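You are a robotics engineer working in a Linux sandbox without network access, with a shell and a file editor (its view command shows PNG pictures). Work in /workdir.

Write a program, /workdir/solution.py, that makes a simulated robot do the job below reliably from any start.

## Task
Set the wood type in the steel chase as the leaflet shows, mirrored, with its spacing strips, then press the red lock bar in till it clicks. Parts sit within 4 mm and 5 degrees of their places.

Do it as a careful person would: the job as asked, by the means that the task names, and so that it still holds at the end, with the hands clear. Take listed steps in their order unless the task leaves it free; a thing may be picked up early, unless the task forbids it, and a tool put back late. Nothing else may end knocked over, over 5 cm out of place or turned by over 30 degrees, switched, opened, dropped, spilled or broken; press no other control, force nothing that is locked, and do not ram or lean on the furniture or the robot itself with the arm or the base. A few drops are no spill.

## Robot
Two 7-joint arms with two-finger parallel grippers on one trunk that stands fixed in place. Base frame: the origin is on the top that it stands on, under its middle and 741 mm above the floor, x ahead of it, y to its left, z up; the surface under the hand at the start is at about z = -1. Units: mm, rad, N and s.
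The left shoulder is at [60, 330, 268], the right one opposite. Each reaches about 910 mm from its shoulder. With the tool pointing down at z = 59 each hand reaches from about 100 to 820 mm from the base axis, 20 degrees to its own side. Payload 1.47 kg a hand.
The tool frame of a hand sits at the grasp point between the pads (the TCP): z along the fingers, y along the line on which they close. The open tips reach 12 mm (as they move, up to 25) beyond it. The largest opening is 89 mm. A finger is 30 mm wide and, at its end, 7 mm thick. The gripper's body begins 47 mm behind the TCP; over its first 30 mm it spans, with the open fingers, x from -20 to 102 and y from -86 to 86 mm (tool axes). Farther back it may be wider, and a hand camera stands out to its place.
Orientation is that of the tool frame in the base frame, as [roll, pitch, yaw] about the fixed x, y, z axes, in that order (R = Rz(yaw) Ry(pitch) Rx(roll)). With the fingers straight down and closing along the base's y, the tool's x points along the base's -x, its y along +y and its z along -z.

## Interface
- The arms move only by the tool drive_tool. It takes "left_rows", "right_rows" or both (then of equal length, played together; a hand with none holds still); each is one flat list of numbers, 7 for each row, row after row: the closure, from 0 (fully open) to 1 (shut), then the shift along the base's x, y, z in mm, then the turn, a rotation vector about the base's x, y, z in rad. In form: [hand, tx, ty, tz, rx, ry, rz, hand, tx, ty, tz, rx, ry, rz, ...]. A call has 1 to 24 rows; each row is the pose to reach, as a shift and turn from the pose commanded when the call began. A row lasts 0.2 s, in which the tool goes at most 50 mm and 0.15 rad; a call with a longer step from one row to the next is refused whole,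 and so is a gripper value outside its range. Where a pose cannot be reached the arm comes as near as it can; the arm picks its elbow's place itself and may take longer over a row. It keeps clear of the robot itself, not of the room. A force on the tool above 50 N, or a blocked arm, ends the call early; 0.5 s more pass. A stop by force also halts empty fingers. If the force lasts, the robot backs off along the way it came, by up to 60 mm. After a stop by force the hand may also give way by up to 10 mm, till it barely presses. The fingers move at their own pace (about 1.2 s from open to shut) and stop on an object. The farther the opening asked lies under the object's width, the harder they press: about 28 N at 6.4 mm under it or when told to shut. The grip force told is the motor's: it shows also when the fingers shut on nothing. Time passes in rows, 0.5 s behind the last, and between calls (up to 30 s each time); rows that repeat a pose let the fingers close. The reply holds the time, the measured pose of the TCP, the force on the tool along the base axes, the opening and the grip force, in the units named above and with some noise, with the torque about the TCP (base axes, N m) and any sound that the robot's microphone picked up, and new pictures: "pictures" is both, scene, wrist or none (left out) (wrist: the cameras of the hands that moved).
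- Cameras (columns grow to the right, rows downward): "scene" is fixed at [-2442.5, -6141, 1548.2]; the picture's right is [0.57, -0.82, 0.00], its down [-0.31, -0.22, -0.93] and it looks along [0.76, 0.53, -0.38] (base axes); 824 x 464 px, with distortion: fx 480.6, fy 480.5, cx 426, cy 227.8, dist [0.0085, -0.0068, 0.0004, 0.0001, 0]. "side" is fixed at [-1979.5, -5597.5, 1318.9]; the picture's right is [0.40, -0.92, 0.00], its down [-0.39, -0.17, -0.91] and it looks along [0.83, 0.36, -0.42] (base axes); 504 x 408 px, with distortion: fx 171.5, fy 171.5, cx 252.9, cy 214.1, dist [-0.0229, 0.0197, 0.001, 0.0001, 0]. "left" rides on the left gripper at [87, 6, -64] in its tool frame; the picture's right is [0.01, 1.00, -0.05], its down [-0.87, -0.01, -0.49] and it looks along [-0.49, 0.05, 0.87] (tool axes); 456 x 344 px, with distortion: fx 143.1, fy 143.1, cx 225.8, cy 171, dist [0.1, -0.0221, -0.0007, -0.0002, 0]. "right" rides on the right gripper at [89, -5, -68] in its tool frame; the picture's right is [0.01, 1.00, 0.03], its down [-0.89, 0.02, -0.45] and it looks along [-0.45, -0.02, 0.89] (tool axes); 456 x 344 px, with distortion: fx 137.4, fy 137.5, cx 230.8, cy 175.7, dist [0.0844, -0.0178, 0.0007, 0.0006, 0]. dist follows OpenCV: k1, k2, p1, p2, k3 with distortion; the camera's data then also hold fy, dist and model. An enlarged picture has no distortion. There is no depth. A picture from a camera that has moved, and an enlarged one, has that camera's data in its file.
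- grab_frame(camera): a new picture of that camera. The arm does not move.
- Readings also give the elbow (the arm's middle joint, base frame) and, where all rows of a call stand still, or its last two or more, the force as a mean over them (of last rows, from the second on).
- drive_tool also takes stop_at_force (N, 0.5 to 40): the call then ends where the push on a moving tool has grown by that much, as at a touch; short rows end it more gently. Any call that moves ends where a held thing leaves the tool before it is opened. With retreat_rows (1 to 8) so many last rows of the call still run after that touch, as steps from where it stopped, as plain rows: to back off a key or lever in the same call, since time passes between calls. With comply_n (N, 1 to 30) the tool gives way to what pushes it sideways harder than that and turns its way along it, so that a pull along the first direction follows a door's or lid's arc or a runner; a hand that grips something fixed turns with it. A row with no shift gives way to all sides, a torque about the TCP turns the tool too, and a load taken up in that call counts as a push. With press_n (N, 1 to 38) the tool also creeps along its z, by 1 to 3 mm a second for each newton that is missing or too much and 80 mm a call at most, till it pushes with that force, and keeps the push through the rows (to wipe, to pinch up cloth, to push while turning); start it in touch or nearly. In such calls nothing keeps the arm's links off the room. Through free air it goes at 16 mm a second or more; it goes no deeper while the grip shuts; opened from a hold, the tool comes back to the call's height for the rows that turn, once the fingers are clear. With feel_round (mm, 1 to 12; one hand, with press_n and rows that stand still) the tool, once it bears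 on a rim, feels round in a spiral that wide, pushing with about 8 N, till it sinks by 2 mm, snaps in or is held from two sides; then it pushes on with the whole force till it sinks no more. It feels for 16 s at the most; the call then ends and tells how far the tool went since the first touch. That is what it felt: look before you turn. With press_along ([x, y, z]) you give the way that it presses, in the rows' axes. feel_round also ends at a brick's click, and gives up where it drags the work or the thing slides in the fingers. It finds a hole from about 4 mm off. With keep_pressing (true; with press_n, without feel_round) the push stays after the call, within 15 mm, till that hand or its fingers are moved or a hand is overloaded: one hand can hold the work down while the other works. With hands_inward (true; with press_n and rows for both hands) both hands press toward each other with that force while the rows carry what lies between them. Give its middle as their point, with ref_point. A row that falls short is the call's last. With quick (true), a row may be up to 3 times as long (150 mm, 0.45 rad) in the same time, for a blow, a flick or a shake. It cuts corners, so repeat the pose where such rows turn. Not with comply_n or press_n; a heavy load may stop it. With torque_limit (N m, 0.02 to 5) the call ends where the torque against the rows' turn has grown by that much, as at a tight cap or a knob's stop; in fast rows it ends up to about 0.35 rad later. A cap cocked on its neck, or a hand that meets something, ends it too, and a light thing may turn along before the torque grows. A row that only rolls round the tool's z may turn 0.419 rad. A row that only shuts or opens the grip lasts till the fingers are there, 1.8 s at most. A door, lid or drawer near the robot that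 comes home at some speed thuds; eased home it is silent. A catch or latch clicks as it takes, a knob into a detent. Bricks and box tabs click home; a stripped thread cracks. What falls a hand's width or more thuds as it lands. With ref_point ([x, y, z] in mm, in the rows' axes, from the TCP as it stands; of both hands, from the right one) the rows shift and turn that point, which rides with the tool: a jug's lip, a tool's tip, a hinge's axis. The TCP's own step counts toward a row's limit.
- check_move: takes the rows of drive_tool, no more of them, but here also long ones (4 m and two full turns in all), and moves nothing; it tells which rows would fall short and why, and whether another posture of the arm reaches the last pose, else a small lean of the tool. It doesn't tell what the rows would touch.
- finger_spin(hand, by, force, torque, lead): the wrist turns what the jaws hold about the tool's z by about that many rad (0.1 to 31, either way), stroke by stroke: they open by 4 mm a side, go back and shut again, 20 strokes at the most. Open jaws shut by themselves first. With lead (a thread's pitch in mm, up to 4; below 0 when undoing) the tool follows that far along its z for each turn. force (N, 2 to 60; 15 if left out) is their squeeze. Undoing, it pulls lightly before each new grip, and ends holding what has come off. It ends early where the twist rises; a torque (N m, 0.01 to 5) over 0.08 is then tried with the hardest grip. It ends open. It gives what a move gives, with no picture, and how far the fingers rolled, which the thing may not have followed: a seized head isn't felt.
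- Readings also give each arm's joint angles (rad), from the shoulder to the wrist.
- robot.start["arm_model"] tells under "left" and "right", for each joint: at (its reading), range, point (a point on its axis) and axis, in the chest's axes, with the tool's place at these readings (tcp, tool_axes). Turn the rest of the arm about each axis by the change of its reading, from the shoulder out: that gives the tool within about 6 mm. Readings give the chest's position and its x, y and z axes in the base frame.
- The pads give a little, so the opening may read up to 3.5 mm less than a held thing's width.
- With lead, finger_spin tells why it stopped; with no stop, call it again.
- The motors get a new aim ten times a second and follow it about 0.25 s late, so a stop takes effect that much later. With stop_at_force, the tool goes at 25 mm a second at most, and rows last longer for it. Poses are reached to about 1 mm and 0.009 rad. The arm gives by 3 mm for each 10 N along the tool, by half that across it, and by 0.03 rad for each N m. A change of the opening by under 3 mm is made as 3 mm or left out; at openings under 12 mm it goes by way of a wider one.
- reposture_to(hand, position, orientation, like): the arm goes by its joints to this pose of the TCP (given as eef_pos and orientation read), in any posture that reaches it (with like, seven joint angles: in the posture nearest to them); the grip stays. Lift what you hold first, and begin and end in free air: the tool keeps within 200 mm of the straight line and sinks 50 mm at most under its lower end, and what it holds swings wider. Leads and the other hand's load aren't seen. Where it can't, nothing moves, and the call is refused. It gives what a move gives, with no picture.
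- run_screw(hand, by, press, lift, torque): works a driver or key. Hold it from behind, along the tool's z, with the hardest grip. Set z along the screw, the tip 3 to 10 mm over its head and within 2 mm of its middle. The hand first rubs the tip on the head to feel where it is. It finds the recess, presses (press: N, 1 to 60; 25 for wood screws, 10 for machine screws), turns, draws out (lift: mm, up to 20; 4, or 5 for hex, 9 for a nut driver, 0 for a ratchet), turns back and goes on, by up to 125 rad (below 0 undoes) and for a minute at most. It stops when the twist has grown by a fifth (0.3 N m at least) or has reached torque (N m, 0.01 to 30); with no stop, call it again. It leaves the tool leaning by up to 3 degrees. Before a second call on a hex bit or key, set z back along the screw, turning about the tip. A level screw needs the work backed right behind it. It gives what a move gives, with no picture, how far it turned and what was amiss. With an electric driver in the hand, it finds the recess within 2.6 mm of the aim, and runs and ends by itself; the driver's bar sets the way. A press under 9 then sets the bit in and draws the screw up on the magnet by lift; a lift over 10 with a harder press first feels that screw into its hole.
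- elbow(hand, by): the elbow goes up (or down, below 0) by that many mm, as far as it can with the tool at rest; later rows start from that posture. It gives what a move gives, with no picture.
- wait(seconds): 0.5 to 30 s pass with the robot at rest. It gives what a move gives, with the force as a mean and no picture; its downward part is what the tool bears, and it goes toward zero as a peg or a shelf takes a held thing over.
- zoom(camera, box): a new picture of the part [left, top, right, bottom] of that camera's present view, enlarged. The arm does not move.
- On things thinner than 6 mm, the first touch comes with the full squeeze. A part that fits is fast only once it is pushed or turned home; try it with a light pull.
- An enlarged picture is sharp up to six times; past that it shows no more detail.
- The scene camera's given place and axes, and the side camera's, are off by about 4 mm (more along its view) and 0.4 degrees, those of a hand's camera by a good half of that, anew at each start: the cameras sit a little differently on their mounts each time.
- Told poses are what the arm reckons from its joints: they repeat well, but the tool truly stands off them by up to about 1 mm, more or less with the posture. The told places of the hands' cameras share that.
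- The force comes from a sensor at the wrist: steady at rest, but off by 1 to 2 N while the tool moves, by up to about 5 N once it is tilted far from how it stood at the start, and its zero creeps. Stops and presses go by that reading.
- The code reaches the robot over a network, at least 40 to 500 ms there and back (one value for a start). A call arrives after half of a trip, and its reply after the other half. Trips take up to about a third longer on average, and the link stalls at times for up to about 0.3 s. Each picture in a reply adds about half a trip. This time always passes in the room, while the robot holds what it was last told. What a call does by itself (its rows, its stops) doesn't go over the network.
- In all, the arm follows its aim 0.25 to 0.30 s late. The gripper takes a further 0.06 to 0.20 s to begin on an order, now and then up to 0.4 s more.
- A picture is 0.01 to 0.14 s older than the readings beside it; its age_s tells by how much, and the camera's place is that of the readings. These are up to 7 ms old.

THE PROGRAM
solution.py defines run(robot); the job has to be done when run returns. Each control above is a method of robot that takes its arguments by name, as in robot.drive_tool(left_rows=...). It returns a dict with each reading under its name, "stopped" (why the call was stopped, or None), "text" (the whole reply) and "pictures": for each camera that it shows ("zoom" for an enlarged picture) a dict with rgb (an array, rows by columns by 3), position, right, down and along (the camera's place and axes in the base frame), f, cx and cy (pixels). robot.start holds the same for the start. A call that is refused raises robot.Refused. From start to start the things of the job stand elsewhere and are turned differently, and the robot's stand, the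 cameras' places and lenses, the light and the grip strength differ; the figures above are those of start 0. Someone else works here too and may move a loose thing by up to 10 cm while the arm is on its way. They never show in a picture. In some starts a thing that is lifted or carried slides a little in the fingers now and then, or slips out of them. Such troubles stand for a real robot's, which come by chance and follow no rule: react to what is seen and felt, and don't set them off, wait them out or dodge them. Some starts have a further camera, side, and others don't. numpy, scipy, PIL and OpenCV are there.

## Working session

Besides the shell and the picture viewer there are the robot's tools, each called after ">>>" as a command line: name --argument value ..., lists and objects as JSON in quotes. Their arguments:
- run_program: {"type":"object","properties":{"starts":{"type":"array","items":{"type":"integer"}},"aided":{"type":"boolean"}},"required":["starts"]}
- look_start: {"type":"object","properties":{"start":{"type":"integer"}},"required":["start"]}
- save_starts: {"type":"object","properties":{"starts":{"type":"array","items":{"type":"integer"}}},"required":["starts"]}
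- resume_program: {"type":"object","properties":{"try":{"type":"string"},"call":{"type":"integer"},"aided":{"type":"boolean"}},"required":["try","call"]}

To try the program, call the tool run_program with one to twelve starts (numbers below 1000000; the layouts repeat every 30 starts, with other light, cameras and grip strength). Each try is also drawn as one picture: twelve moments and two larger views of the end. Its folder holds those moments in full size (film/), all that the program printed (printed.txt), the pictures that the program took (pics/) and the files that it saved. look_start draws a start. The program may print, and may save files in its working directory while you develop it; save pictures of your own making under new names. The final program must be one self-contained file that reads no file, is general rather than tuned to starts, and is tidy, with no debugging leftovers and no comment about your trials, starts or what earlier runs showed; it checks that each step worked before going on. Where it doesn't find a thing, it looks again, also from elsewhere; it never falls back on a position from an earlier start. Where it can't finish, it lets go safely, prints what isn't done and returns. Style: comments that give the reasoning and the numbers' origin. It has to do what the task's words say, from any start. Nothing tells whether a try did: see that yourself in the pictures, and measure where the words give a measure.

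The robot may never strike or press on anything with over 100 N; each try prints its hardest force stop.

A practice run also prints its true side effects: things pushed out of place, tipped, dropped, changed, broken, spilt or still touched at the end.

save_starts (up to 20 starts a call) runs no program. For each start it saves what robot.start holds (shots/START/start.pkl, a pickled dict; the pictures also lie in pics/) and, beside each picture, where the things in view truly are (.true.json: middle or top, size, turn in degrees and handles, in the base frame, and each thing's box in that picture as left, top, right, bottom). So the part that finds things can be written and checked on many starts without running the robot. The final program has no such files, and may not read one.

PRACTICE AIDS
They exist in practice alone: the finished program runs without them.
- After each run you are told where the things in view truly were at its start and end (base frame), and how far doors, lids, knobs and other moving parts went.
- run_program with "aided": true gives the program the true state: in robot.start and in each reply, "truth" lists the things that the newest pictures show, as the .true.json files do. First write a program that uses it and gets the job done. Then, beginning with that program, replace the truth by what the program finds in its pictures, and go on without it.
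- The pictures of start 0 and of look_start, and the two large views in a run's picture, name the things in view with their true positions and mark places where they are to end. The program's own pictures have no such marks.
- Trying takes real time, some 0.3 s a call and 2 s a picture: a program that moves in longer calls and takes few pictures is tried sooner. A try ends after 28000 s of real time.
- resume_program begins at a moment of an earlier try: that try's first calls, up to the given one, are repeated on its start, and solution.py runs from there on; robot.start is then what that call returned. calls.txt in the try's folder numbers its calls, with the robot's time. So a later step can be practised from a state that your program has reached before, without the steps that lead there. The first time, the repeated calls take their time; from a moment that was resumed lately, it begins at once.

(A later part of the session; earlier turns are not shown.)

>>> run_program --starts '[52,41,30,32,36,38,40,42]' --aided true

```text
start 52: the program ran to its end; ended at 872 s after 467 calls; force stops 0; side effects: none; picture: runs/030_start52/film.png
truly, at the start (base frame, mm): steel chase middle [373.0, -119.0, -1.0], turned -83.0 degrees; green spacing strip middle [455.0, -330.0, -3.0], turned -156.0 degrees; brown spacing strip middle [468.0, 116.0, -3.0], turned 92.0 degrees; brown spacing strip middle [377.0, 336.0, -3.0], turned 109.0 degrees; wood letter c middle [257.0, -419.0, 3.0], turned -94.0 degrees; wood letter u middle [204.0, -492.0, 3.0], turned 73.0 degrees; wood letter y middle [213.0, -124.0, 3.0], turned -29.0 degrees; wood letter w middle [250.0, 194.0, 3.0], turned 42.0 degrees; wood letter e middle [362.0, 182.0, 3.0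], turned -145.0 degrees; wood letter e middle [280.0, 89.0, 3.0], turned -129.0 degrees; wood letter k middle [225.0, -343.0, 3.0], turned 111.0 degrees; star block middle [343.0, 31.0, 3.0], turned 162.0 degrees; lock bar middle [503.0, -609.0, 2.0], turned 36.0 degrees; leaflet middle [643.0, -77.0, 124.0], turned -83.0 degrees; wood letter a middle [364.0, -287.0, 3.0], turned -115.0 degrees; red poster ink tin middle [588.0, 333.0, 21.0], turned -51.0 degrees
truly, at the end (base frame, mm): 
Giving up: the green strip could not be set. Still to do: set the gree
R: green strip slipped.x2
set 0 real 981 cpu 78

start 41: the program ran to its end; ended at 1169 s after 691 calls; force stops 0; side effects: none; picture: runs/030_start41/film.png
truly, at the start (base frame, mm): steel chase middle [288.0, 23.0, 3.0], turned -96.0 degrees; green spacing strip middle [268.0, 217.0, 1.0], turned -99.0 degrees; brown spacing strip middle [498.0, 476.0, 1.0], turned -84.0 degrees; brown spacing strip middle [421.0, -176.0, 1.0], turned -105.0 degrees; wood letter c middle [406.0, 379.0, 6.0], turned -57.0 degrees; wood letter u middle [128.0, -34.0, 6.0], turned 149.0 degrees; wood letter r middle [257.0, 331.0, 6.0], turned -114.0 degrees; wood letter r middle [439.0, 59.0, 6.0], turned 43.0 degrees; wood letter y middle [441.0, -319.0, 6.0], turned -102.0 degrees; wood letter w middle [347.0, -143.0, 6.0], turned 46.0 degrees; wood letter e middle [566.0, 351.0, 6.0], turned 93.0 degrees; wood letter e middle [428.0, 305.0, 6.0], turned -100.0 degrees; wood letter k middle [286.0, -364.0, 6.0], turned -16.0 degrees; star block middle [130.0, -210.0, 6.0], turned 112.0 degrees; lock bar middle [167.0, -337.0, 5.0], turned -102.0 degrees; leaflet middle [606.0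, -1.0, 127.0], turned -92.0 degrees
truly, at the end (base frame, mm): steel chase middle [288.0, 23.0, 3.0], turned -96.0 degrees; green spacing strip middle [297.0, 102.0, 5.0], turned 84.0 degrees; brown spacing strip middle [290.0, 12.0, 5.0], turned -96.0 degrees; brown spacing strip middle [352.0, 6.0, 5.0], turned 84.0 degrees; wood letter c middle [314.0, -55.0, 10.0], turned -96.0 degrees; wood letter u middle [317.0, -26.0, 10.0], turned -96.0 degrees; wood letter r middle [320.0, 5.0, 10.0], turned -96.0 degrees; wood letter r middle [324.0, 37.0, 10.0], turned -96.0 degrees; wood letter y middle [328.0, 70.0, 10.0], turned -96.0 degrees; wood letter w middle [253.0, -41.0, 10.0], turned -97.0 degrees; wood letter e middle [257.0, -6.0, 10.0], turned -97.0 degrees; wood letter e middle [259.0, 18.0, 10.0], turned -97.0 degrees; wood letter k middle [263.0, 47.0, 10.0], turned -96.0 degrees; star block middle [266.0, 79.0, 10.0], turned -96.0 degrees; lock bar middle [225.0, 20.0, 9.0], turned -97.0 degrees
The forme is set, and the lock bar has clicked.
R: DROP green. Y sought. right arm has no clear way. left arm has no clear way. DROP K. left arm has no clear way. DROP W. right arm fell short of a pose. DROP lock .
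set 14 real 1301 cpu 85

start 30: the program ran to its end; ended at 1529 s after 765 calls; force stops 0; side effects: none; picture: runs/030_start30/film.png
truly, at the start (base frame, mm): steel chase middle [280.0, -153.0, 8.0], turned -176.0 degrees; green spacing strip middle [425.0, 66.0, 6.0], turned 160.0 degrees; brown spacing strip middle [265.0, 178.0, 6.0], turned 67.0 degrees; brown spacing strip middle [254.0, -640.0, 6.0], turned 160.0 degrees; wood letter c middle [200.0, -405.0, 12.0], turned 136.0 degrees; wood letter u middle [467.0, 192.0, 12.0], turned -28.0 degrees; wood letter r middle [373.0, 217.0, 12.0], turned 130.0 degrees; wood letter r middle [446.0, -175.0, 12.0], turned 53.0 degrees; wood letter y middle [440.0, 349.0, 12.0], turned 126.0 degrees; wood letter e middle [293.0, -493.0, 12.0], turned 156.0 degrees; wood letter k middle [399.0, -301.0, 12.0], turned -137.0 degrees; star block middle [283.0, 40.0, 12.0], turned 7.0 degrees; lock bar middle [472.0, -505.0, 10.0], turned 153.0 degrees; leaflet middle [612.0, -93.0, 133.0], turned -87.0 degrees; wood letter t middle [376.0, -358.0, 12.0], turned -120.0 degrees; wood letter a middle [299.0, -297.0, 12.0], turned -109.0 degrees
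truly, at the end (base frame, mm): steel chase middle [280.0, -153.0, 8.0], turned -176.0 degrees; green spacing strip middle [359.0, -148.0, 10.0], turned -176.0 degrees; brown spacing strip middle [275.0, -218.0, 10.0], turned -176.0 degrees; brown spacing strip middle [271.0, -157.0, 10.0], turned -176.0 degrees; wood letter c middle [208.0, -192.0, 16.0], turned -176.0 degrees; wood letter u middle [237.0, -190.0, 16.0], turned -176.0 degrees; wood letter r middle [268.0, -188.0, 16.0], turned -176.0 degrees; wood letter r middle [300.0, -186.0, 16.0], turned -176.0 degrees; wood letter y middle [334.0, -184.0, 16.0], turned -176.0 degrees; wood letter w middle [210.0, -129.0, 16.0], turned -176.0 degrees; wood letter e middle [270.0, -125.0, 16.0], turned -176.0 degrees; wood letter e middle [246.0, -127.0, 16.0], turned -177.0 degrees; wood letter k middle [299.0, -124.0, 16.0], turned -176.0 degrees; star block middle [332.0, -122.0, 16.0], turned 4.0 degrees; lock bar middle [266.0, -91.0, 15.0], turned -176.0 degrees
The forme is set, and the lock bar has clicked.
R: DROP brown. DROP Y. DROP R. R lies otherwise than it seemed. R sought.x2 left arm has no clear way. R sought. DROP U. right arm has no clear way. U sought. U lies otherwise than it seemed. DROP brown. DROP star. DROP lock .
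set 14 real 1628 cpu 91

start 32: the program ran to its end; ended at 1496 s after 848 calls; force stops 0; side effects: none; picture: runs/030_start32/film.png
truly, at the start (base frame, mm): steel chase middle [269.0, 271.0, 6.0], turned -92.0 degrees; green spacing strip middle [489.0, -42.0, 4.0], turned -23.0 degrees; brown spacing strip middle [340.0, 687.0, 4.0], turned -3.0 degrees; brown spacing strip middle [336.0, 441.0, 4.0], turned -1.0 degrees; wood letter c middle [82.0, 446.0, 9.0], turned 172.0 degrees; wood letter u middle [84.0, 117.0, 9.0], turned 111.0 degrees; wood letter r middle [495.0, -192.0, 9.0], turned 96.0 degrees; wood letter r middle [337.0, 41.0, 9.0], turned 108.0 degrees; wood letter y middle [342.0, 513.0, 9.0], turned 77.0 degrees; wood letter w middle [147.0, 503.0, 9.0], turned 9.0 degrees; wood letter e middle [282.0, -54.0, 9.0], turned -90.0 degrees; wood letter e middle [430.0, 91.0, 9.0], turned 18.0 degrees; wood letter k middle [228.0, 523.0, 9.0], turned 73.0 degrees; star block middle [121.0, 687.0, 9.0], turned -168.0 degrees; lock bar middle [338.0, -178.0, 8.0], turned 58.0 degrees; wood letter t middle [385.0, -40.0, 9.0], turned -105.0 degrees
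truly, at the end (base frame, mm): steel chase middle [269.0, 271.0, 6.0], turned -92.0 degrees; green spacing strip middle [272.0, 351.0, 8.0], turned -92.0 degrees; brown spacing strip middle [271.0, 260.0, 8.0], turned 88.0 degrees; brown spacing strip middle [333.0, 258.0, 8.0], turned 88.0 degrees; wood letter c middle [300.0, 195.0, 13.0], turned -92.0 degrees; wood letter u middle [301.0, 225.0, 13.0], turned -92.0 degrees; wood letter r middle [302.0, 256.0, 13.0], turned -92.0 degrees; wood letter r middle [303.0, 288.0, 13.0], turned -92.0 degrees; wood letter y middle [304.0, 322.0, 13.0], turned -92.0 degrees; wood letter w middle [238.0, 206.0, 13.0], turned -92.0 degrees; wood letter e middle [239.0, 240.0, 13.0], turned -92.0 degrees; wood letter e middle [240.0, 264.0, 13.0], turned -92.0 degrees; wood letter k middle [241.0, 293.0, 13.0], turned -92.0 degrees; star block middle [242.0, 326.0, 13.0], turned -92.0 degrees; lock bar middle [206.0, 263.0, 12.0], turned -92.0 degrees
The forme is set, and the lock bar has clicked.
R: DROP R. right arm has no clear way. DROP C. left arm has no clear way.x2 DROP star. DROP K. K lies otherwise than it seemed. DROP E. left arm has no clear way. W slipped. DROP W. right arm has no clear way. DROP lock .
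set 14 real 1612 cpu 105

start 36: the program ran to its end; ended at 1070 s after 612 calls; force stops 0; side effects: none; picture: runs/030_start36/film.png
truly, at the start (base frame, mm): steel chase middle [231.0, 79.0, -1.0], turned -92.0 degrees; green spacing strip middle [472.0, -98.0, -3.0], turned -2.0 degrees; brown spacing strip middle [590.0, 384.0, -3.0], turned -135.0 degrees; brown spacing strip middle [230.0, 304.0, -3.0], turned 105.0 degrees; wood letter c middle [207.0, 482.0, 2.0], turned -9.0 degrees; wood letter u middle [380.0, 369.0, 2.0], turned -125.0 degrees; wood letter r middle [428.0, 239.0, 2.0], turned 30.0 degrees; wood letter r middle [250.0, -477.0, 2.0], turned 108.0 degrees; wood letter y middle [469.0, 84.0, 2.0], turned 22.0 degrees; wood letter w middle [166.0, -315.0, 2.0], turned 148.0 degrees; wood letter e middle [140.0, -401.0, 2.0], turned 147.0 degrees; wood letter e middle [516.0, 171.0, 2.0], turned 58.0 degrees; wood letter k middle [115.0, -115.0, 2.0], turned 21.0 degrees; star block middle [377.0, 500.0, 2.0], turned -110.0 degrees; lock bar middle [292.0, -356.0, 1.0], turned 46.0 degrees; wood letter a middle [297.0, -139.0, 2.0], turned -109.0 degrees
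truly, at the end (base frame, mm): steel chase middle [231.0, 79.0, -1.0], turned -92.0 degrees; green spacing strip middle [235.0, 159.0, 1.0], turned 88.0 degrees; brown spacing strip middle [234.0, 69.0, 1.0], turned 88.0 degrees; brown spacing strip middle [296.0, 67.0, 1.0], turned -92.0 degrees; wood letter c middle [262.0, 3.0, 6.0], turned -92.0 degrees; wood letter u middle [263.0, 32.0, 6.0], turned -92.0 degrees; wood letter r middle [266.0, 95.0, 6.0], turned -92.0 degrees; wood letter r middle [264.0, 63.0, 6.0], turned -92.0 degrees; wood letter y middle [267.0, 129.0, 6.0], turned -92.0 degrees; wood letter w middle [200.0, 13.0, 6.0], turned -92.0 degrees; wood letter e middle [202.0, 48.0, 6.0], turned -92.0 degrees; wood letter e middle [203.0, 72.0, 6.0], turned -92.0 degrees; wood letter k middle [204.0, 101.0, 6.0], turned -92.0 degrees; star block middle [205.0, 134.0, 6.0], turned 88.0 degrees; lock bar middle [168.0, 72.0, 5.0], turned -92.0 degrees
The forme is set, and the lock bar has clicked.
R: DROP green. DROP Y. DROP brown. star sought. DROP K. DROP lock .
set 14 real 1219 cpu 73

start 38: the program ran to its end; ended at 1452 s after 855 calls; force stops 1, the hardest at 50 N; side effects: none; picture: runs/030_start38/film.png
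truly, at the start (base frame, mm): steel chase middle [244.0, 223.0, 7.0], turned -84.0 degrees; green spacing strip middle [238.0, 510.0, 5.0], turned 4.0 degrees; brown spacing strip middle [80.0, 651.0, 5.0], turned -11.0 degrees; brown spacing strip middle [281.0, -140.0, 5.0], turned -37.0 degrees; wood letter c middle [329.0, 49.0, 10.0], turned -171.0 degrees; wood letter u middle [457.0, -144.0, 10.0], turned 91.0 degrees; wood letter r middle [17.0, 227.0, 10.0], turned -51.0 degrees; wood letter r middle [-81.0, 378.0, 10.0], turned 100.0 degrees; wood letter y middle [272.0, 65.0, 10.0], turned 173.0 degrees; wood letter w middle [405.0, 524.0, 10.0], turned 68.0 degrees; wood letter e middle [230.0, 372.0, 10.0], turned -117.0 degrees; wood letter e middle [368.0, 319.0, 10.0], turned -61.0 degrees; wood letter k middle [169.0, 472.0, 10.0], turned 106.0 degrees; lock bar middle [242.0, -330.0, 9.0], turned 167.0 degrees; leaflet middle [547.0, 194.0, 131.0], turned -82.0 degrees; wood letter t middle [302.0, -26.0, 10.0], turned -29.0 degrees
truly, at the end (base frame, mm): steel chase middle [244.0, 223.0, 7.0], turned -84.0 degrees; green spacing strip middle [236.0, 303.0, 9.0], turned -84.0 degrees; brown spacing strip middle [248.0, 213.0, 9.0], turned 96.0 degrees; brown spacing strip middle [310.0, 220.0, 9.0], turned -84.0 degrees; wood letter c middle [286.0, 152.0, 14.0], turned -84.0 degrees; wood letter u middle [283.0, 182.0, 14.0], turned -84.0 degrees; wood letter r middle [276.0, 245.0, 14.0], turned -84.0 degrees; wood letter r middle [279.0, 213.0, 14.0], turned -84.0 degrees; wood letter y middle [272.0, 279.0, 14.0], turned -84.0 degrees; wood letter w middle [223.0, 154.0, 14.0], turned -84.0 degrees; wood letter e middle [217.0,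 212.0, 14.0], turned -84.0 degrees; wood letter e middle [219.0, 188.0, 14.0], turned -84.0 degrees; wood letter k middle [214.0, 241.0, 14.0], turned -84.0 degrees; star block middle [211.0, 274.0, 14.0], turned -84.0 degrees; lock bar middle [183.0, 207.0, 13.0], turned -84.0 degrees
The forme is set, and the lock bar has clicked.
R: Y sought. DROP R. right arm has no clear way. DROP U. DROP star. DROP K. K sought. K lies otherwise than it seemed. DROP E. DROP lock .
set 14 real 1554 cpu 106

start 40: the program ran to its end; ended at 1262 s after 712 calls; force stops 1, the hardest at 50 N; side effects: none; picture: runs/030_start40/film.png
truly, at the start (base frame, mm): steel chase middle [278.0, 149.0, 4.0], turned -93.0 degrees; green spacing strip middle [353.0, -189.0, 2.0], turned 175.0 degrees; brown spacing strip middle [212.0, 539.0, 2.0], turned -8.0 degrees; brown spacing strip middle [212.0, 700.0, 2.0], turned 35.0 degrees; wood letter c middle [294.0, 451.0, 8.0], turned -166.0 degrees; wood letter u middle [366.0, -46.0, 8.0], turned 5.0 degrees; wood letter r middle [86.0, -95.0, 8.0], turned -128.0 degrees; wood letter r middle [19.0, 436.0, 8.0], turned 159.0 degrees; wood letter w middle [76.0, 120.0, 8.0], turned -150.0 degrees; wood letter e middle [423.0, 387.0, 8.0], turned 87.0 degrees; wood letter e middle [258.0, 377.0, 8.0], turned 55.0 degrees; wood letter k middle [290.0, -10.0, 8.0], turned -173.0 degrees; star block middle [413.0, 600.0, 8.0], turned 18.0 degrees; lock bar middle [203.0, -180.0, 7.0], turned -11.0 degrees; leaflet middle [569.0, 88.0, 129.0], turned -86.0 degrees; wood letter t middle [283.0, -111.0, 8.0], turned -128.0 degrees
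truly, at the end (base frame, mm): steel chase middle [278.0, 149.0, 4.0], turned -93.0 degrees; green spacing strip middle [282.0, 229.0, 6.0], turned -93.0 degrees; brown spacing strip middle [342.0, 136.0, 6.0], turned -93.0 degrees; brown spacing strip middle [280.0, 139.0, 6.0], turned 87.0 degrees; wood letter c middle [307.0, 71.0, 12.0], turned -93.0 degrees; wood letter u middle [309.0, 102.0, 12.0], turned -93.0 degrees; wood letter r middle [312.0, 165.0, 12.0], turned -93.0 degrees; wood letter r middle [310.0, 133.0, 12.0], turned -93.0 degrees; wood letter y middle [314.0, 199.0, 12.0], turned -93.0 degrees; wood letter w middle [246.0, 84.0, 12.0], turned -93.0 degrees; wood letter e middle [248.0, 118.0, 12.0], turned -93.0 degrees; wood letter e middle [249.0, 142.0, 12.0], turned -93.0 degrees; wood letter k middle [251.0, 171.0, 12.0], turned -93.0 degrees; star block middle [252.0, 204.0, 12.0], turned -93.0 degrees; lock bar middle [215.0, 142.0, 11.0], turned -93.0 degrees
The forme is set, and the lock bar has clicked.
R: DROP green. DROP brown. R slipped.x2 DROP C. C lies otherwise than it seemed. fingers missed brown strip. brown strip sought. DROP brown. star slipped. DROP lock .
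set 14 real 1382 cpu 86

start 42: the program ran to its end; ended at 1453 s after 787 calls; force stops 0; side effects: none; picture: runs/030_start42/film.png
truly, at the start (base frame, mm): steel chase middle [261.0, -33.0, 0.0], turned -70.0 degrees; green spacing strip middle [292.0, 471.0, -2.0], turned -162.0 degrees; brown spacing strip middle [362.0, 274.0, -2.0], turned -151.0 degrees; brown spacing strip middle [465.0, -245.0, -2.0], turned 128.0 degrees; wood letter c middle [199.0, -450.0, 4.0], turned 170.0 degrees; wood letter u middle [132.0, 265.0, 4.0], turned 39.0 degrees; wood letter r middle [331.0, 513.0, 4.0], turned 32.0 degrees; wood letter r middle [103.0, 130.0, 4.0], turned -88.0 degrees; wood letter y middle [409.0, 166.0, 4.0], turned 20.0 degrees; wood letter w middle [174.0, -303.0, 4.0], turned -173.0 degrees; wood letter e middle [296.0, 161.0, 4.0], turned -17.0 degrees; wood letter e middle [479.0, -363.0, 4.0], turned 42.0 degrees; wood letter k middle [421.0, 24.0, 4.0], turned -97.0 degrees; star block middle [178.0, 149.0, 4.0], turned -159.0 degrees; lock bar middle [393.0, -381.0, 2.0], turned -91.0 degrees; leaflet middle [608.0, 104.0, 125.0], turned -87.0 degrees
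truly, at the end (base frame, mm): steel chase middle [182.0, -47.0, 0.0], turned -70.0 degrees; green spacing strip middle [154.0, 28.0, 2.0], turned 110.0 degrees; brown spacing strip middle [188.0, -55.0, 2.0], turned 110.0 degrees; brown spacing strip middle [246.0, -34.0, 2.0], turned 110.0 degrees; wood letter c middle [239.0, -105.0, 8.0], turned -70.0 degrees; wood letter u middle [229.0, -78.0, 8.0], turned -70.0 degrees; wood letter r middle [218.0, -49.0, 8.0], turned -70.0 degrees; wood letter r middle [207.0, -19.0, 8.0], turned -70.0 degrees; wood letter y middle [195.0, 13.0, 8.0], turned -70.0 degrees; wood letter w middle [178.0, -120.0, 8.0], turned -70.0 degrees; wood letter e middle [158.0, -65.0, 8.0], turned -70.0 degrees; wood letter e middle [166.0, -87.0, 8.0], turned -70.0 degrees; wood letter k middle [148.0, -37.0, 8.0], turned -70.0 degrees; star block middle [137.0, -6.0, 8.0], turned 110.0 degrees; lock bar middle [127.0, -78.0, 7.0], turned -70.0 degrees
The forme is set, and the lock bar has clicked.
R: views of chase don't agree. DROP green. DROP brown. DROP U. DROP brown. DROP K. K sought. DROP E. DROP W. right arm has no clear way.
set 14 real 1559 cpu 91
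```

```bash
cd /workdir; N=$(grep "pick green" runs/030_start52/log.txt | head -1 | cut -c2-4); W=170 dev/lg 030_start52 $N $((N+110)) | grep -vE "TROUBLE|recognised" | head -75
```

```text
[90 154] . drive l 3 [373.4 -118.1 72.8] F [-0.2 0. -0.3] gap 0.0 
[90 154] CAL left table -8.36 [-1.15 0.13 3.76] [-3. -0. 5.]
[90 154] pick green strip
[90 154] grip right tilt 0.0 width 20.0 gap 33.0 [0 0 3]
[90 154] park left
[98 171] . drive r 2 [456.6 -331. 61.3] F [0.1 -0.4 -0.2] gap 32.8 
[99 171] sight r green strip [454.75 -329.42 -8.98] [1. 1. -1150.] score 1.00 weak 1.00 seen 0.93 err [-0.25 0.57 0.02] 0.1deg tilt 0 
[100 176] . drive r 19 [455. -329.2 19.1] F [0.2 0.3 0.2] gap 32.8 
[101 178] . drive r 2 [455. -329.2 19. ] F [0.3 0.3 0.5] gap 20.0 
[102 178] held green strip tips [0.04 0.15 2.76] axis [6.67 0. ] yaw 1 score 1.00 weak 1.00 seen 0.46 err [-0.2 -0.32 0.25] 0.2deg tilt 0
[103 179] . drive r 5 [454.5 -329.4 61.2] F [0. 0.5 -0.5] gap 20.0 
[103 179] set_aside right
[105 182] held green strip tips [-0.08 0.19 3.56] axis [-2.11 -0. ] yaw 2 score 0.97 weak 0.94 seen 0.50 err [-0.17 -0.48 -0.95] 0.0deg tilt 1
[106 186] . drive r 18 [500.5 -324.9 21.2] F [0. 0.1 -0.4] gap 20.0 
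[107 187] . drive r 2 [500.5 -324.9 21.2] F [0.1 0.2 -0.1] gap 32.0 
[108 189] . drive r 5 [500.1 -325. 62.6] F [0.4 0.1 -0.4] gap 32.0 
[108 189] pick green strip
[108 189] grip right tilt 0.0 width 20.0 gap 33.0 [0 0 3]
[110 194] . drive r 2 [499.9 -325.3 61. ] F [-0.1 -0.5 -0.1] gap 32.0 
[111 194] sight r green strip [499.76 -323.78 -9.72] [-1. -2. -788.] score 1.00 weak 1.00 seen 0.93 err [-1.25 1.23 -0.72] -0.1deg tilt 0 
[112 199] . drive r 19 [499.9 -323.7 18.3] F [0.5 -0.1 0. ] gap 32.0 
[113 200] . drive r 2 [499.8 -323.8 18.3] F [0.1 -0.3 -0.2] gap 20.0 
[114 200] held green strip tips [0.86 -0.34 2.5 ] axis [-8.03 0.25] yaw -2 score 1.00 weak 1.00 seen 0.47 err [-1.5 2.1 -0.2] 0.1deg tilt 0
[115 202] . drive r 5 [500. -323.5 60. ] F [0.1 0. -0.1] gap 20.0 
[115 202] set_aside right
[117 208] held green strip tips [-0.52 -0.06 2.76] axis [3.37 0.21] yaw -4 score 0.90 weak 0.78 seen 0.53 err [-0.19 0.39 -0.85] 0.2deg tilt 1
[118 212] . drive r 18 [500.6 -325.7 19.9] F [-0.1 -0.3 0. ] gap 20.0 
[119 214] . drive r 2 [500.6 -325.7 20. ] F [0. -0.1 -0.3] gap 32.0 
[120 215] . drive r 5 [500.4 -325.7 61.9] F [0.4 -0.5 -0.5] gap 32.0 
[120 215] pick green strip
[120 215] grip right tilt 0.0 width 20.0 gap 33.0 [0 0 3]
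[122 217] . drive r 2 [500.5 -324.7 61.3] F [0.1 0. -0.2] gap 32.0 
[123 217] sight r green strip [499.95 -324.74 -8.81] [1. -0. 2353.] score 1.00 weak 1.00 seen 0.93 err [-0.04 0.25 0.19] -0.2deg tilt 0 
[124 222] . drive r 19 [500.4 -324.9 19.5] F [-0.1 -0.3 0.3] gap 32.0 
[125 224] . drive r 2 [500.4 -324.8 19.5] F [-0.4 -0.2 0.3] gap 20.0 
[126 224] held green strip tips [-0.17 -0.37 3.28] axis [-1.8 -0.07] yaw -2 score 1.00 weak 1.00 seen 0.47 err [-0.07 0.1 0.23] -0.1deg tilt 0
[127 225] . drive r 5 [499.9 -324.6 62. ] F [0.1 -0.6 0. ] gap 20.0 
[127 225] set_aside right
[129 228] held green strip tips [0.41 -0.5 3.93] axis [5.28 -0.08] yaw -1 score 1.00 weak 1.00 seen 0.47 err [-0.58 -0.26 -0.91] -0.0deg tilt 0
[130 232] . drive r 18 [500.7 -324.6 21.2] F [-0.2 -0.3 -0.3] gap 20.0 
[131 234] . drive r 2 [500.7 -324.6 21.2] F [-0.2 -0.2 -0.1] gap 32.0 
[132 235] . drive r 5 [500.2 -324.7 62.8] F [-0.2 -0.5 0. ] gap 32.0 
[132 235] pick green strip
[132 235] grip right tilt 0.0 width 20.0 gap 33.0 [0 0 3]
[134 241] . drive r 2 [500.3 -324.9 61. ] F [0. 0.1 0.1] gap 32.0 
[135 241] sight r green strip [501.23 -323.48 -9.56] [-2. 2. 1573.] score 1.00 weak 1.00 seen 0.93 err [0.23 1.54 -0.56] 0.1deg tilt 0 
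[136 245] . drive r 19 [500.8 -323.5 18.3] F [-0.1 -1.2 0.1] gap 32.0 
[137 247] . drive r 2 [500.9 -323.5 18.5] F [-0.2 -1. -0.1] gap 20.0 
[138 247] held green strip tips [-1.24 0.59 2.45] axis [5.63 -0.15] yaw 5 score 0.95 weak 0.92 seen 0.47 err [0.51 2.76 0.06] 0.5deg tilt 0
[139 249] . drive r 5 [500.5 -323.5 60.5] F [-0.2 -0.7 -0.3] gap 20.0 
[139 249] set_aside right
[140 255] . repos r 0 [500. -324.4 60.5] F [-0.1 -0.1 0.1] gap 11.2 stopped: the held thing left the tool
[140 255] PRINT Trying again: the green strip slipped out of the fingers.
[140 255] search green strip 
[140 255] inspect green strip 
[149 263] inspected green strip True [500.02 -322.72 -8.86] [0. 0. 2030.] lean 0.02 score 1.00 ev 226 seen 0.96 err [0.02 0.28 0.34] 0.3deg tilt 0
[149 263] pick green strip
[149 263] grip right tilt 0.0 width 20.0 gap 33.0 [0 0 3]
[151 272] . drive r 2 [499.9 -322.6 60.5] F [0. -0.3 0.4] gap 33.3 
[152 272] sight r green strip [499.67 -322.62 -9.02] [1. -1. 2030.] score 1.00 weak 1.00 seen 0.93 err [-0.33 0.37 -0.02] 0.3deg tilt 0 
[153 277] . drive r 19 [500.2 -322.6 19.1] F [0.2 -0.4 -0.4] gap 33.3 
[154 279] . drive r 2 [500.1 -322.6 19.1] F [0. -0.3 -0.3] gap 20.0 
[155 279] held green strip tips [0.13 -0.35 2.75] axis [-5.28 0.15] yaw -3 score 1.00 weak 1.00 seen 0.47 err [-0.18 0.09 0.36] 0.5deg tilt 0
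[156 281] . drive r 5 [499.3 -322.7 61. ] F [-0.3 0. -0.3] gap 20.0 
[156 281] set_aside right
[158 283] held green strip tips [0.55 -0.37 3.45] axis [5.74 -0.11] yaw 0 score 0.95 weak 0.89 seen 0.54 err [-0.03 -0.68 -1.04] 0.5deg tilt 0
[159 287] . drive r 18 [500.1 -324.8 20.6] F [0. -0.2 0.1] gap 20.0 
[160 289] . drive r 2 [500.2 -324.8 20.6] F [-0.3 0.1 0.4] gap 32.0 
[161 290] . drive r 5 [499.6 -324.9 62.3] F [0.1 -0.7 0.2] gap 32.0 
[161 290] pick green strip
[161 290] grip right tilt 0.0 width 20.0 gap 33.0 [0 0 3]
[163 292] . drive r 2 [499.9 -324.9 61.3] F [-0.2 -0.2 -0.3] gap 32.0 
[164 292] sight r green strip [500.13 -324.57 -9.02] [1. -1. 2358.] score 1.00 weak 1.00 seen 0.93 err [0.13 0.42 -0.02] 0.1deg tilt 0 
[165 297] . drive r 19 [500.3 -324.9 19.5] F [-0.1 -0.5 -0.3] gap 32.0 
[166 299] . drive r 2 [500.5 -324.9 19.5] F [-0.3 -1. 2.6] gap 20.0 
```

```bash
cd /workdir; for s in 38 40; do grep -n "50 N\|above 50\|force on the tool" runs/030_start$s/log.txt | head -3 | cut -c1-220; grep "stopped" runs/030_start$s/log.txt | grep -v "the force *$" | head -3 | cut -c1-220; done
```

```text
84:[139   201]   . drive l 24 [289.4 172.8  27.1] F [-0.1  0.2  0. ] gap 0.0 stopped in row 24: the force on the tool passed its limit at 50 N (the readings are from after the stop)
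[139   201]   . drive l 24 [289.4 172.8  27.1] F [-0.1  0.2  0. ] gap 0.0 stopped in row 24: the force on the tool passed its limit at 50 N (the readings are from after the stop)
54:[ 85   155]   . drive l 24 [276.4 148.8  25.4] F [0.1 0.2 0.8] gap 0.0 stopped in row 24: the force on the tool passed its limit at 50 N (the readings are from after the stop)
[ 85   155]   . drive l 24 [276.4 148.8  25.4] F [0.1 0.2 0.8] gap 0.0 stopped in row 24: the force on the tool passed its limit at 50 N (the readings are from after the stop)
[254   444]    . drive l 5 [ 31.2 461.8  74.4] F [-0.2 -0.1  0.2] gap 24.4 stopped in row 5: the held thing left the tool
[272   477]    . repos l 0 [173.7 558.7  74.7] F [-0.3  0.4  0.1] gap 34.1 stopped: the held thing left the tool
```

```bash
cd /workdir && ls && wc -l src/*.py && cat src/00_header.py src/10_geometry.py src/20_things.py
```

```text
dev
pics
runs
shots
solution.py
src
start0
view
    13 src/00_header.py
   106 src/10_geometry.py
   218 src/20_things.py
   307 src/30_vision.py
   252 src/40_arm.py
   444 src/50_bench.py
   525 src/60_job.py
  1865 total
"""Set wood type in a chase as the leaflet shows, and press the lock bar in.

The hand cameras survey the table, and the known outlines of the things are fitted to
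enlarged pictures. Each camera's mount is first checked against the chase, and the table's
height is felt on the chase's bed. One arm works at a time while the other waits aside.

The parts go in in the leaflet's order. Each is measured before it is taken, again in the
fingers, and once more in the chase. The next step is always chosen from what was just seen
and felt: take the part, lay it aside for a better grip, set it, push it home, or search for
it. So a part that was moved or has slipped is dealt with like any other. The whole forme is
checked before the lock bar goes in, and the job counts as done once the click is heard.
"""

import itertools
from contextlib import suppress
from functools import partial

import cv2
import numpy as np
from scipy.sparse.csgraph import dijkstra
from scipy.spatial.transform import Rotation


class Trouble(Exception):
    """A step did not work; the caller looks again and tries anew."""


class GiveUp(Exception):
    """The job cannot be finished."""


# --------------------------------------------------------------------------------------
# Poses are 4 x 4 matrices; lengths are in mm, angles in rad.
# --------------------------------------------------------------------------------------

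def pose(x=0.0, y=0.0, z=0.0, rx=0.0, ry=0.0, rz=0.0):
    """The pose with this origin and this rotation vector."""
    matrix = np.eye(4)
    matrix[:3, :3] = cv2.Rodrigues(np.array([rx, ry, rz], float))[0]
    matrix[:3, 3] = x, y, z
    return matrix


def apply(matrix, points):
    return np.asarray(points, float) @ matrix[:3, :3].T + matrix[:3, 3]


def rotvec(matrix):
    return Rotation.from_matrix(matrix[..., :3, :3]).as_rotvec()


def yaw_of(matrix):
    return np.arctan2(matrix[1, 0], matrix[0, 0])


def lean_of(matrix):
    """The angle between a pose's z axis and straight up."""
    return np.arccos(np.clip(matrix[2, 2], -1, 1))


def apart(a, b):
    """The level distance between two poses."""
    return np.hypot(*(a[:2, 3] - b[:2, 3]))


def angle_between(a, b):
    return norm(rotvec(inv(a) @ b))


def wrap(angle):
    return (angle + np.pi) % (2 * np.pi) - np.pi


inv = np.linalg.inv
norm = np.linalg.norm
RANDOM = np.random.default_rng(0)
UP = np.array([0.0, 0.0, 1.0])
DOWN = pose(rx=np.pi)  # the tool with its fingers down and its camera toward +x
CUBE = np.array(list(itertools.product((-1, 1), repeat=3)))
WAYS_UP = [pose(0, 0, 0, *turn) for turn in Rotation.create_group("O").as_rotvec()]  # the 24 turns of a cube


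def raised(matrix, height):
    return pose(z=height) @ matrix


def box(frame, low, high, rounding=0.0):
    """A solid between two corners given in frame, as (pose of its middle, half sizes,
    radius of its upright edges)."""
    low, high = np.array(low, float), np.array(high, float)
    return frame @ pose(*(low + high) / 2), np.abs(high - low) / 2, rounding


def drum(frame, radius, height):
    return box(frame, (-radius, -radius, -10), (radius, radius, height), radius)


def box_distance(points, solid):
    """The distance of points from a box; below zero inside it."""
    frame, half, rounding = solid
    x, y, z = np.moveaxis(np.abs(apply(inv(frame), points)) - half + [rounding, rounding, 0], -1, 0)

    def corner(a, b):
        return np.hypot(np.maximum(a, 0), np.maximum(b, 0)) + np.minimum(np.maximum(a, b), 0)

    return corner(corner(x, y) - rounding, z)


def hidden(eye, points, solids):
    """Which points have one of the boxes between them and the eye."""
    result = np.zeros(len(points), bool)
    for frame, half, _ in solids:
        start = apply(inv(frame), eye)
        ray = apply(inv(frame), points) - start + 1e-9
        a, b = (-half - start) / ray, (half - start) / ray
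        enter, leave = np.minimum(a, b).max(1), np.maximum(a, b).min(1)
        result |= (enter < leave) & (leave > 0) & (enter < 1 - 2.0 / norm(ray, axis=1))
    return result



# --------------------------------------------------------------------------------------
# The things. Sizes and outlines were measured in enlarged pictures. A thing's frame has
# its origin in the middle of its foot, with x to the right and y up as the leaflet's
# view "from above" shows it.
# --------------------------------------------------------------------------------------

# Weights of red, green and blue that are high inside an outline. The coloured ones add
# up to zero, so that shadows on the grey table make no edges. GREY is lighter or darker.
# BLACK is weak, or the grain in bright red paint would pass for its edges.
WOOD, NAVY, GREEN, RED = (1, 0, -1), (-1, 0, 1), (-1, 1, 0), (1, -1, 0)
BLACK, WHITE, SHEET, GREY = (-0.25, 0, 0), (0.3, 0.4, 0.3), (0, 0.3, 0.7), (1 / 3,) * 3

# The corners of the mirrored letter faces, as x y pairs; a hole follows after a bar.
FACES = {
    "A": (40, "-4.3 18.5 -17.3 -18.5 -10.1 -18.5 -6.8 -9 6.7 -9 10 -18.5 17.2 -18.5 4.2 18.5"
              "| 0 12 5 -3.3 -5 -3.3"),
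    "C": (28, "0 18.4 -5.5 17.1 -9.2 13.3 -11 8.6 -7 6.7 -4.5 10.9 -.5 12.6 3.6 10.8 6.2 4.5 6.2 -4.5 3.6 -10.8 "
              "-.5 -12.6 -4.5 -10.9 -7 -6.1 -11 -8.3 -9.2 -13.3 -5.5 -17.1 0 -18.4 5.2 -16.8 9.2 -11.8 "
              "11.2 -4 11.2 4 9.2 11.8 5.2 16.8"),
    "E": (24, "-8.8 18.5 -8.8 12.4 4.5 12.4 4.5 3 -7.8 3 -7.8 -2.8 4.5 -2.8 4.5 -12.4 -9.4 -12.4 -9.4 -18.5 "
              "9.4 -18.5 9.4 18.5"),
    "K": (34, "-13.2 18.5 -.4 2.8 -14.3 -18.5 -6.9 -18.5 4.2 -1.6 8.1 -5.8 8.1 -18.5 14.4 -18.5 14.4 18.5 "
              "8.1 18.5 8.1 2 -6 18.5"),
    "R": (32, "-2.5 18.5 -7.3 17 -10.8 13 -11.9 8 -10.6 1.5 -5.9 -3.2 -13.4 -18.5 -6.8 -18.5 .2 -4.4 7.4 -4.4 "
              "7.4 -18.5 13.4 -18.5 13.4 18.5 | 7.4 12.5 7.4 1.4 -1.8 1.4 -4.8 3.4 -5.9 7 -4.8 10.7 -1.6 12.5"),
    "T": (26, "-10.5 18.5 -10.5 12.4 -2.5 12.4 -2.5 -18.5 2.5 -18.5 2.5 12.4 10.5 12.4 10.5 18.5"),
    "U": (30, "-12.5 18.5 -12.5 -6 -11 -12 -7.2 -16.4 -2.5 -18.4 2.5 -18.4 7.2 -16.4 11 -12 12.5 -6 12.5 18.5 "
              "6.5 18.5 6.4 -6 4.6 -10.6 1.7 -12.4 -1.7 -12.4 -4.6 -10.6 -6.4 -6 -6.5 18.5"),
    "W": (44, "-19.3 18.5 -11.9 -18.5 -5.1 -18.5 0 8.5 5.1 -18.5 11.9 -18.5 19.3 18.5 13.4 18.5 8.4 -9.5 "
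              "3.1 18.5 -3.1 18.5 -8.4 -9.5 -13.4 18.5"),
    "Y": (36, "-15.2 18.5 -3.5 -3.4 -3.5 -18.5 3.5 -18.5 3.5 -3.4 15.2 18.5 8.3 18.5 0 3 -8.3 18.5"),
}


def rectangle(x0, y0, x1, y1):
    return np.array([(x0, y0), (x1, y0), (x1, y1), (x0, y1)], float)


def ring(count, radius):
    angles = np.arange(count) * 2 * np.pi / count
    return np.c_[np.cos(angles), np.sin(angles)] * radius


# An outline is a list of points on edges. Each edge parts two faces, of which the first
# looks outward. Feature numbers tell the sides of a body from what is on top of it (0),
# and lowest is the sine of the flattest view from above in which the edge shows.
OUTLINE = np.dtype([("point", float, 3), ("along", float, 3), ("faces", float, (2, 3)),
                    ("tint", float, 3), ("feature", int), ("lowest", float)])
SIDES = (1, 2, 3, 4)


def shape(corners, foot, top, tint, features=(0,), lowest=(0.3, 0.3)):
    """The outline of a raised or painted shape that lies to the left of its sides."""
    corners = np.pad(np.array(corners, float), ((0, 0), (0, 3 - len(corners[0]))))
    rows = []
    for a, b, feature in zip(corners, np.roll(corners, -1, 0), itertools.cycle(features)):
        length = norm(b - a)
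        along = (b - a) / length
        for point in np.linspace(a, b, 2 + max(1, round(min(length / 2, 8 + length / 8))))[1:-1]:
            rows += [(point + z * UP, along, (np.cross(along, UP), side * UP), tint, feature, sine)
                     for z, side, sine in zip((top, foot), (1, -1), lowest)]
    return np.array(rows, OUTLINE)


def body(width, depth, height, tint):
    """The outline of a block, with its upright edges."""
    corners = rectangle(-width / 2, -depth / 2, width / 2, depth / 2)
    uprights = [((x, y, z), UP, ((np.sign(x), 0, 0), (0, np.sign(y), 0)), tint, 5, -1)
                for x, y in corners for z in np.arange(4, height - 1, 2.5)]
    return np.r_[shape(corners, 0, height, tint, SIDES, (-1, -1)), np.array(uprights, OUTLINE)]


def chamfered(outline, width, height):
    """The outline of a block whose long lower edges are cut off."""
    cut = (outline["point"][:, 2] == 0) & (outline["along"][:, 0] != 0)
    upper, lower, outward = outline[cut], outline[cut], outline["faces"][cut, 0]
    upper["point"] += height * UP
    lower["point"] -= width * outward
    upper["faces"][:, 1] = lower["faces"][:, 0] = (height * outward - width * UP) / np.hypot(width, height)
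    outline[cut] = upper
    return np.r_[outline, lower]


def moved(outline, where):
    outline = outline.copy()
    outline["point"] = apply(where, outline["point"])
    for field in ("along", "faces"):
        outline[field] = outline[field] @ where[:3, :3].T
    return outline


def silhouette(outline, eye):
    """The part of an outline that shows from an eye, given in the same frame: the edges
    with just one face toward it, unless they are seen too much from their end or side."""
    view = eye - outline["point"]
    view /= norm(view, axis=1, keepdims=True)
    facing = np.einsum("nij,nj->ni", outline["faces"], view) > 0
    steep = (np.cross(outline["faces"][:, 0], outline["along"]) * view).sum(1) > outline["lowest"]
    return outline[(facing[:, 0] != facing[:, 1]) & (np.abs((outline["along"] * view).sum(1)) < 0.9) & steep]


class Kind:
    """A sort of thing. It looks the same after a turn by period. It is searched for by its
    key, the level top edges of its first shape, which is about twice grain wide."""

    def __init__(self, name, size, period, grain, first, *others):
        self.name, self.size, self.period, self.grain = name, np.array(size, float), period, grain
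        self.first, self.outline = first, np.concatenate([first, *others])
        self.key = first[(first["faces"][:, 1, 2] > 0) & (first["point"][:, 2] == first["point"][0, 2])]
        self.key_middle = pose(*self.key["point"][:, :2].mean(0), first["point"][:2, 2].mean())
        self.middle = pose(z=size[2] / 2)

    def stands(self):
        """The faces that it can lie on, foot first: a frame in the middle of each, with z
        up, and the size along that frame's axes. Long parts don't stand on end."""
        size = self.size - [0, 0, 9 * (self.name == "lock bar")]  # less the handle
        for x, y in [(0, 0), (1, 0), (-1, 0), (2, 0)] + [(0, 1), (0, -1)] * (self.name in TYPE):
            turn = pose(0, 0, size[2] / 2, x * np.pi / 2, y * np.pi / 2)
            turned = np.abs(size @ turn[:3, :3]).round()
            yield turn @ pose(z=-turned[2] / 2), turned

    def stand_for(self, where):
        """The one of its stands that faces down most in this pose."""
        return min(self.stands(), key=lambda face: lean_of(where @ face[0]))


def make_kinds():
    # Type is 42 deep, with a body 21 high and a face that stands 2 higher.
    for name, (width, face) in FACES.items():
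        face = np.concatenate([shape(np.array(text.split(), float).reshape(-1, 2), 21, 23, NAVY)
                               for text in face.split("|")])
        yield Kind(name, (width, 42, 23), 2 * np.pi, 2, face, body(width, 42, 21, WOOD))
    star = ring(16, np.tile([[1], [0.46]], (8, 1))) * [13.5, 17.5]
    yield Kind("star", (32, 42, 23), np.pi, 2, shape(star, 21, 23, RED), body(32, 42, 21, GREY))
    yield Kind("green strip", (149, 20, 12), np.pi, 7, body(149, 20, 12, GREEN))
    yield Kind("brown strip", (158, 20, 12), np.pi, 7, body(158, 20, 12, WOOD))
    # Only the lock bar's rounded handle, off its middle, tells which way round it lies.
    yield Kind("lock bar", (158, 24, 21), 2 * np.pi, 7, chamfered(body(158, 24, 12, RED), 1.7, 3.4),
               shape(rectangle(-19.5, -9.5, 19.5, 1.5), 12, 20, BLACK, lowest=(-0.5, 0)))
    # The dark steel has faint edges; the red band on the bed and the red label are sharp.
    yield Kind("chase", (212, 182, 16), 2 * np.pi, 5,
               shape(rectangle(-66, -71.5, 86, -53.5), 4.2, 4.2, RED, SIDES),
               shape(rectangle(-15.2, -87.7, 35.2, -77.3), 16.2, 16.2, RED))
    # What stands about: an A3 sheet that leans back, tins with a white disc, a pad of paper.
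    sheet = [(-210, -96, 0), (210, -96, 0), (210, 56, 265), (-210, 56, 265)]
    yield Kind("leaflet", (420, 193, 265), 2 * np.pi, 7, shape(sheet, 0, 0, SHEET, SIDES, (-1, -1)))
    yield Kind("tin", (82, 82, 60), 0.1, 4, shape(ring(24, 32.3), 60, 60, WHITE))
    yield Kind("proof pad", (210, 148, 12), np.pi, 7, body(210, 148, 12, WHITE))


KINDS = {kind.name: kind for kind in make_kinds()}
TYPE = [*FACES, "star"]
BYSTANDERS = ["leaflet", "tin", "tin", "proof pad", "A", "T"]
BED, RIM = 4.0, 16.0  # the heights of the chase's bed and walls; it is 180 x 150 inside


class Thing:
    """Something on the table. where is None for as long as it has to be looked for."""

    def __init__(self, name):
        self.name, self.kind = name, KINDS[name]
        self.where = None
        self.trust = 0  # how many more single views may fail to show it where a search found it

    def is_trusted(self):
        self.trust -= 1
        return self.trust >= 0

    def corners(self, margin=0.0):
        half = self.kind.size / 2
        return CUBE * (half + [margin, margin, 0]) + [0, 0, half[2]]

    def solids(self):
        x, y, z = self.kind.size / [2, 2, 1]
        if self.name == "chase":
            return [box(self.where, (-x, -y, 0), (x, y, BED)),
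                    *(box(self.where, (s * 90, -y, 0), (s * x, y, RIM)) for s in (-1, 1)),
                    *(box(self.where, (-x, s * 75, 0), (x, s * y, RIM)) for s in (-1, 1))]
        if self.name == "leaflet":  # the foot, and the sheet with the struts behind it
            return [box(self.where, (-x, -y, 0), (x, y, 4)),
                    box(self.where @ pose(y=-y, rx=-0.52), (-x, 0, 0), (x, 70, 306))]
        if self.name == "lock bar":
            return [box(self.where, (-x, -y, 0), (x, y, 12)), box(self.where, (-20, -10, 0), (20, 2, z))]
        if self.name in TYPE:  # the body; the thin face hides next to nothing
            z -= 2
        return [box(self.where, (-x, -y, 0), (x, y, z), x if self.name == "tin" else 0)]

    def balls(self):
        """The long edges of a part as balls (x, y, z, radius), for keeping it clear."""
        x, y, z = self.kind.size / [2, 2, 1] - 4
        return np.array(list(itertools.product(np.linspace(-x, x, int(x / 9) + 2), (-y, y), (4, z), [4])))


class Slot:
    """A place in the chase, with all parts pushed to its left and top walls. That leaves
    2 mm of play at the end of each row and behind the lock bar."""

    def __init__(self, name, x, y, turn=0.0, free=(False, True)):
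        self.name, self.seat = name, pose(x, y, BED, rz=turn)
        self.free = np.array(free)  # whether the bed is still bare to its right, and below it
        self.part = None  # the part that is meant for it
        self.offset = None  # its pose, seen from the seat, once it is set
        self.catches = self.pushes = 0  # how often the part has caught, and was pushed home


def leaflet_steps():
    """The slots in the leaflet's order: CURRY and WEEK with a star, read from the right."""
    yield Slot("green strip", -80, 0, np.pi / 2, free=(True, False))
    for top, row in ((75, "Y R R U C"), (13, "star K E E W")):
        yield Slot("brown strip", 10, top - 10)
        left = -70
        for name in row.split():
            width = KINDS[name].size[0]
            yield Slot(name, left + width / 2, top - 41, free=(name != row[-1], True))
            left += width
    yield Slot("lock bar", 10, -61)
```

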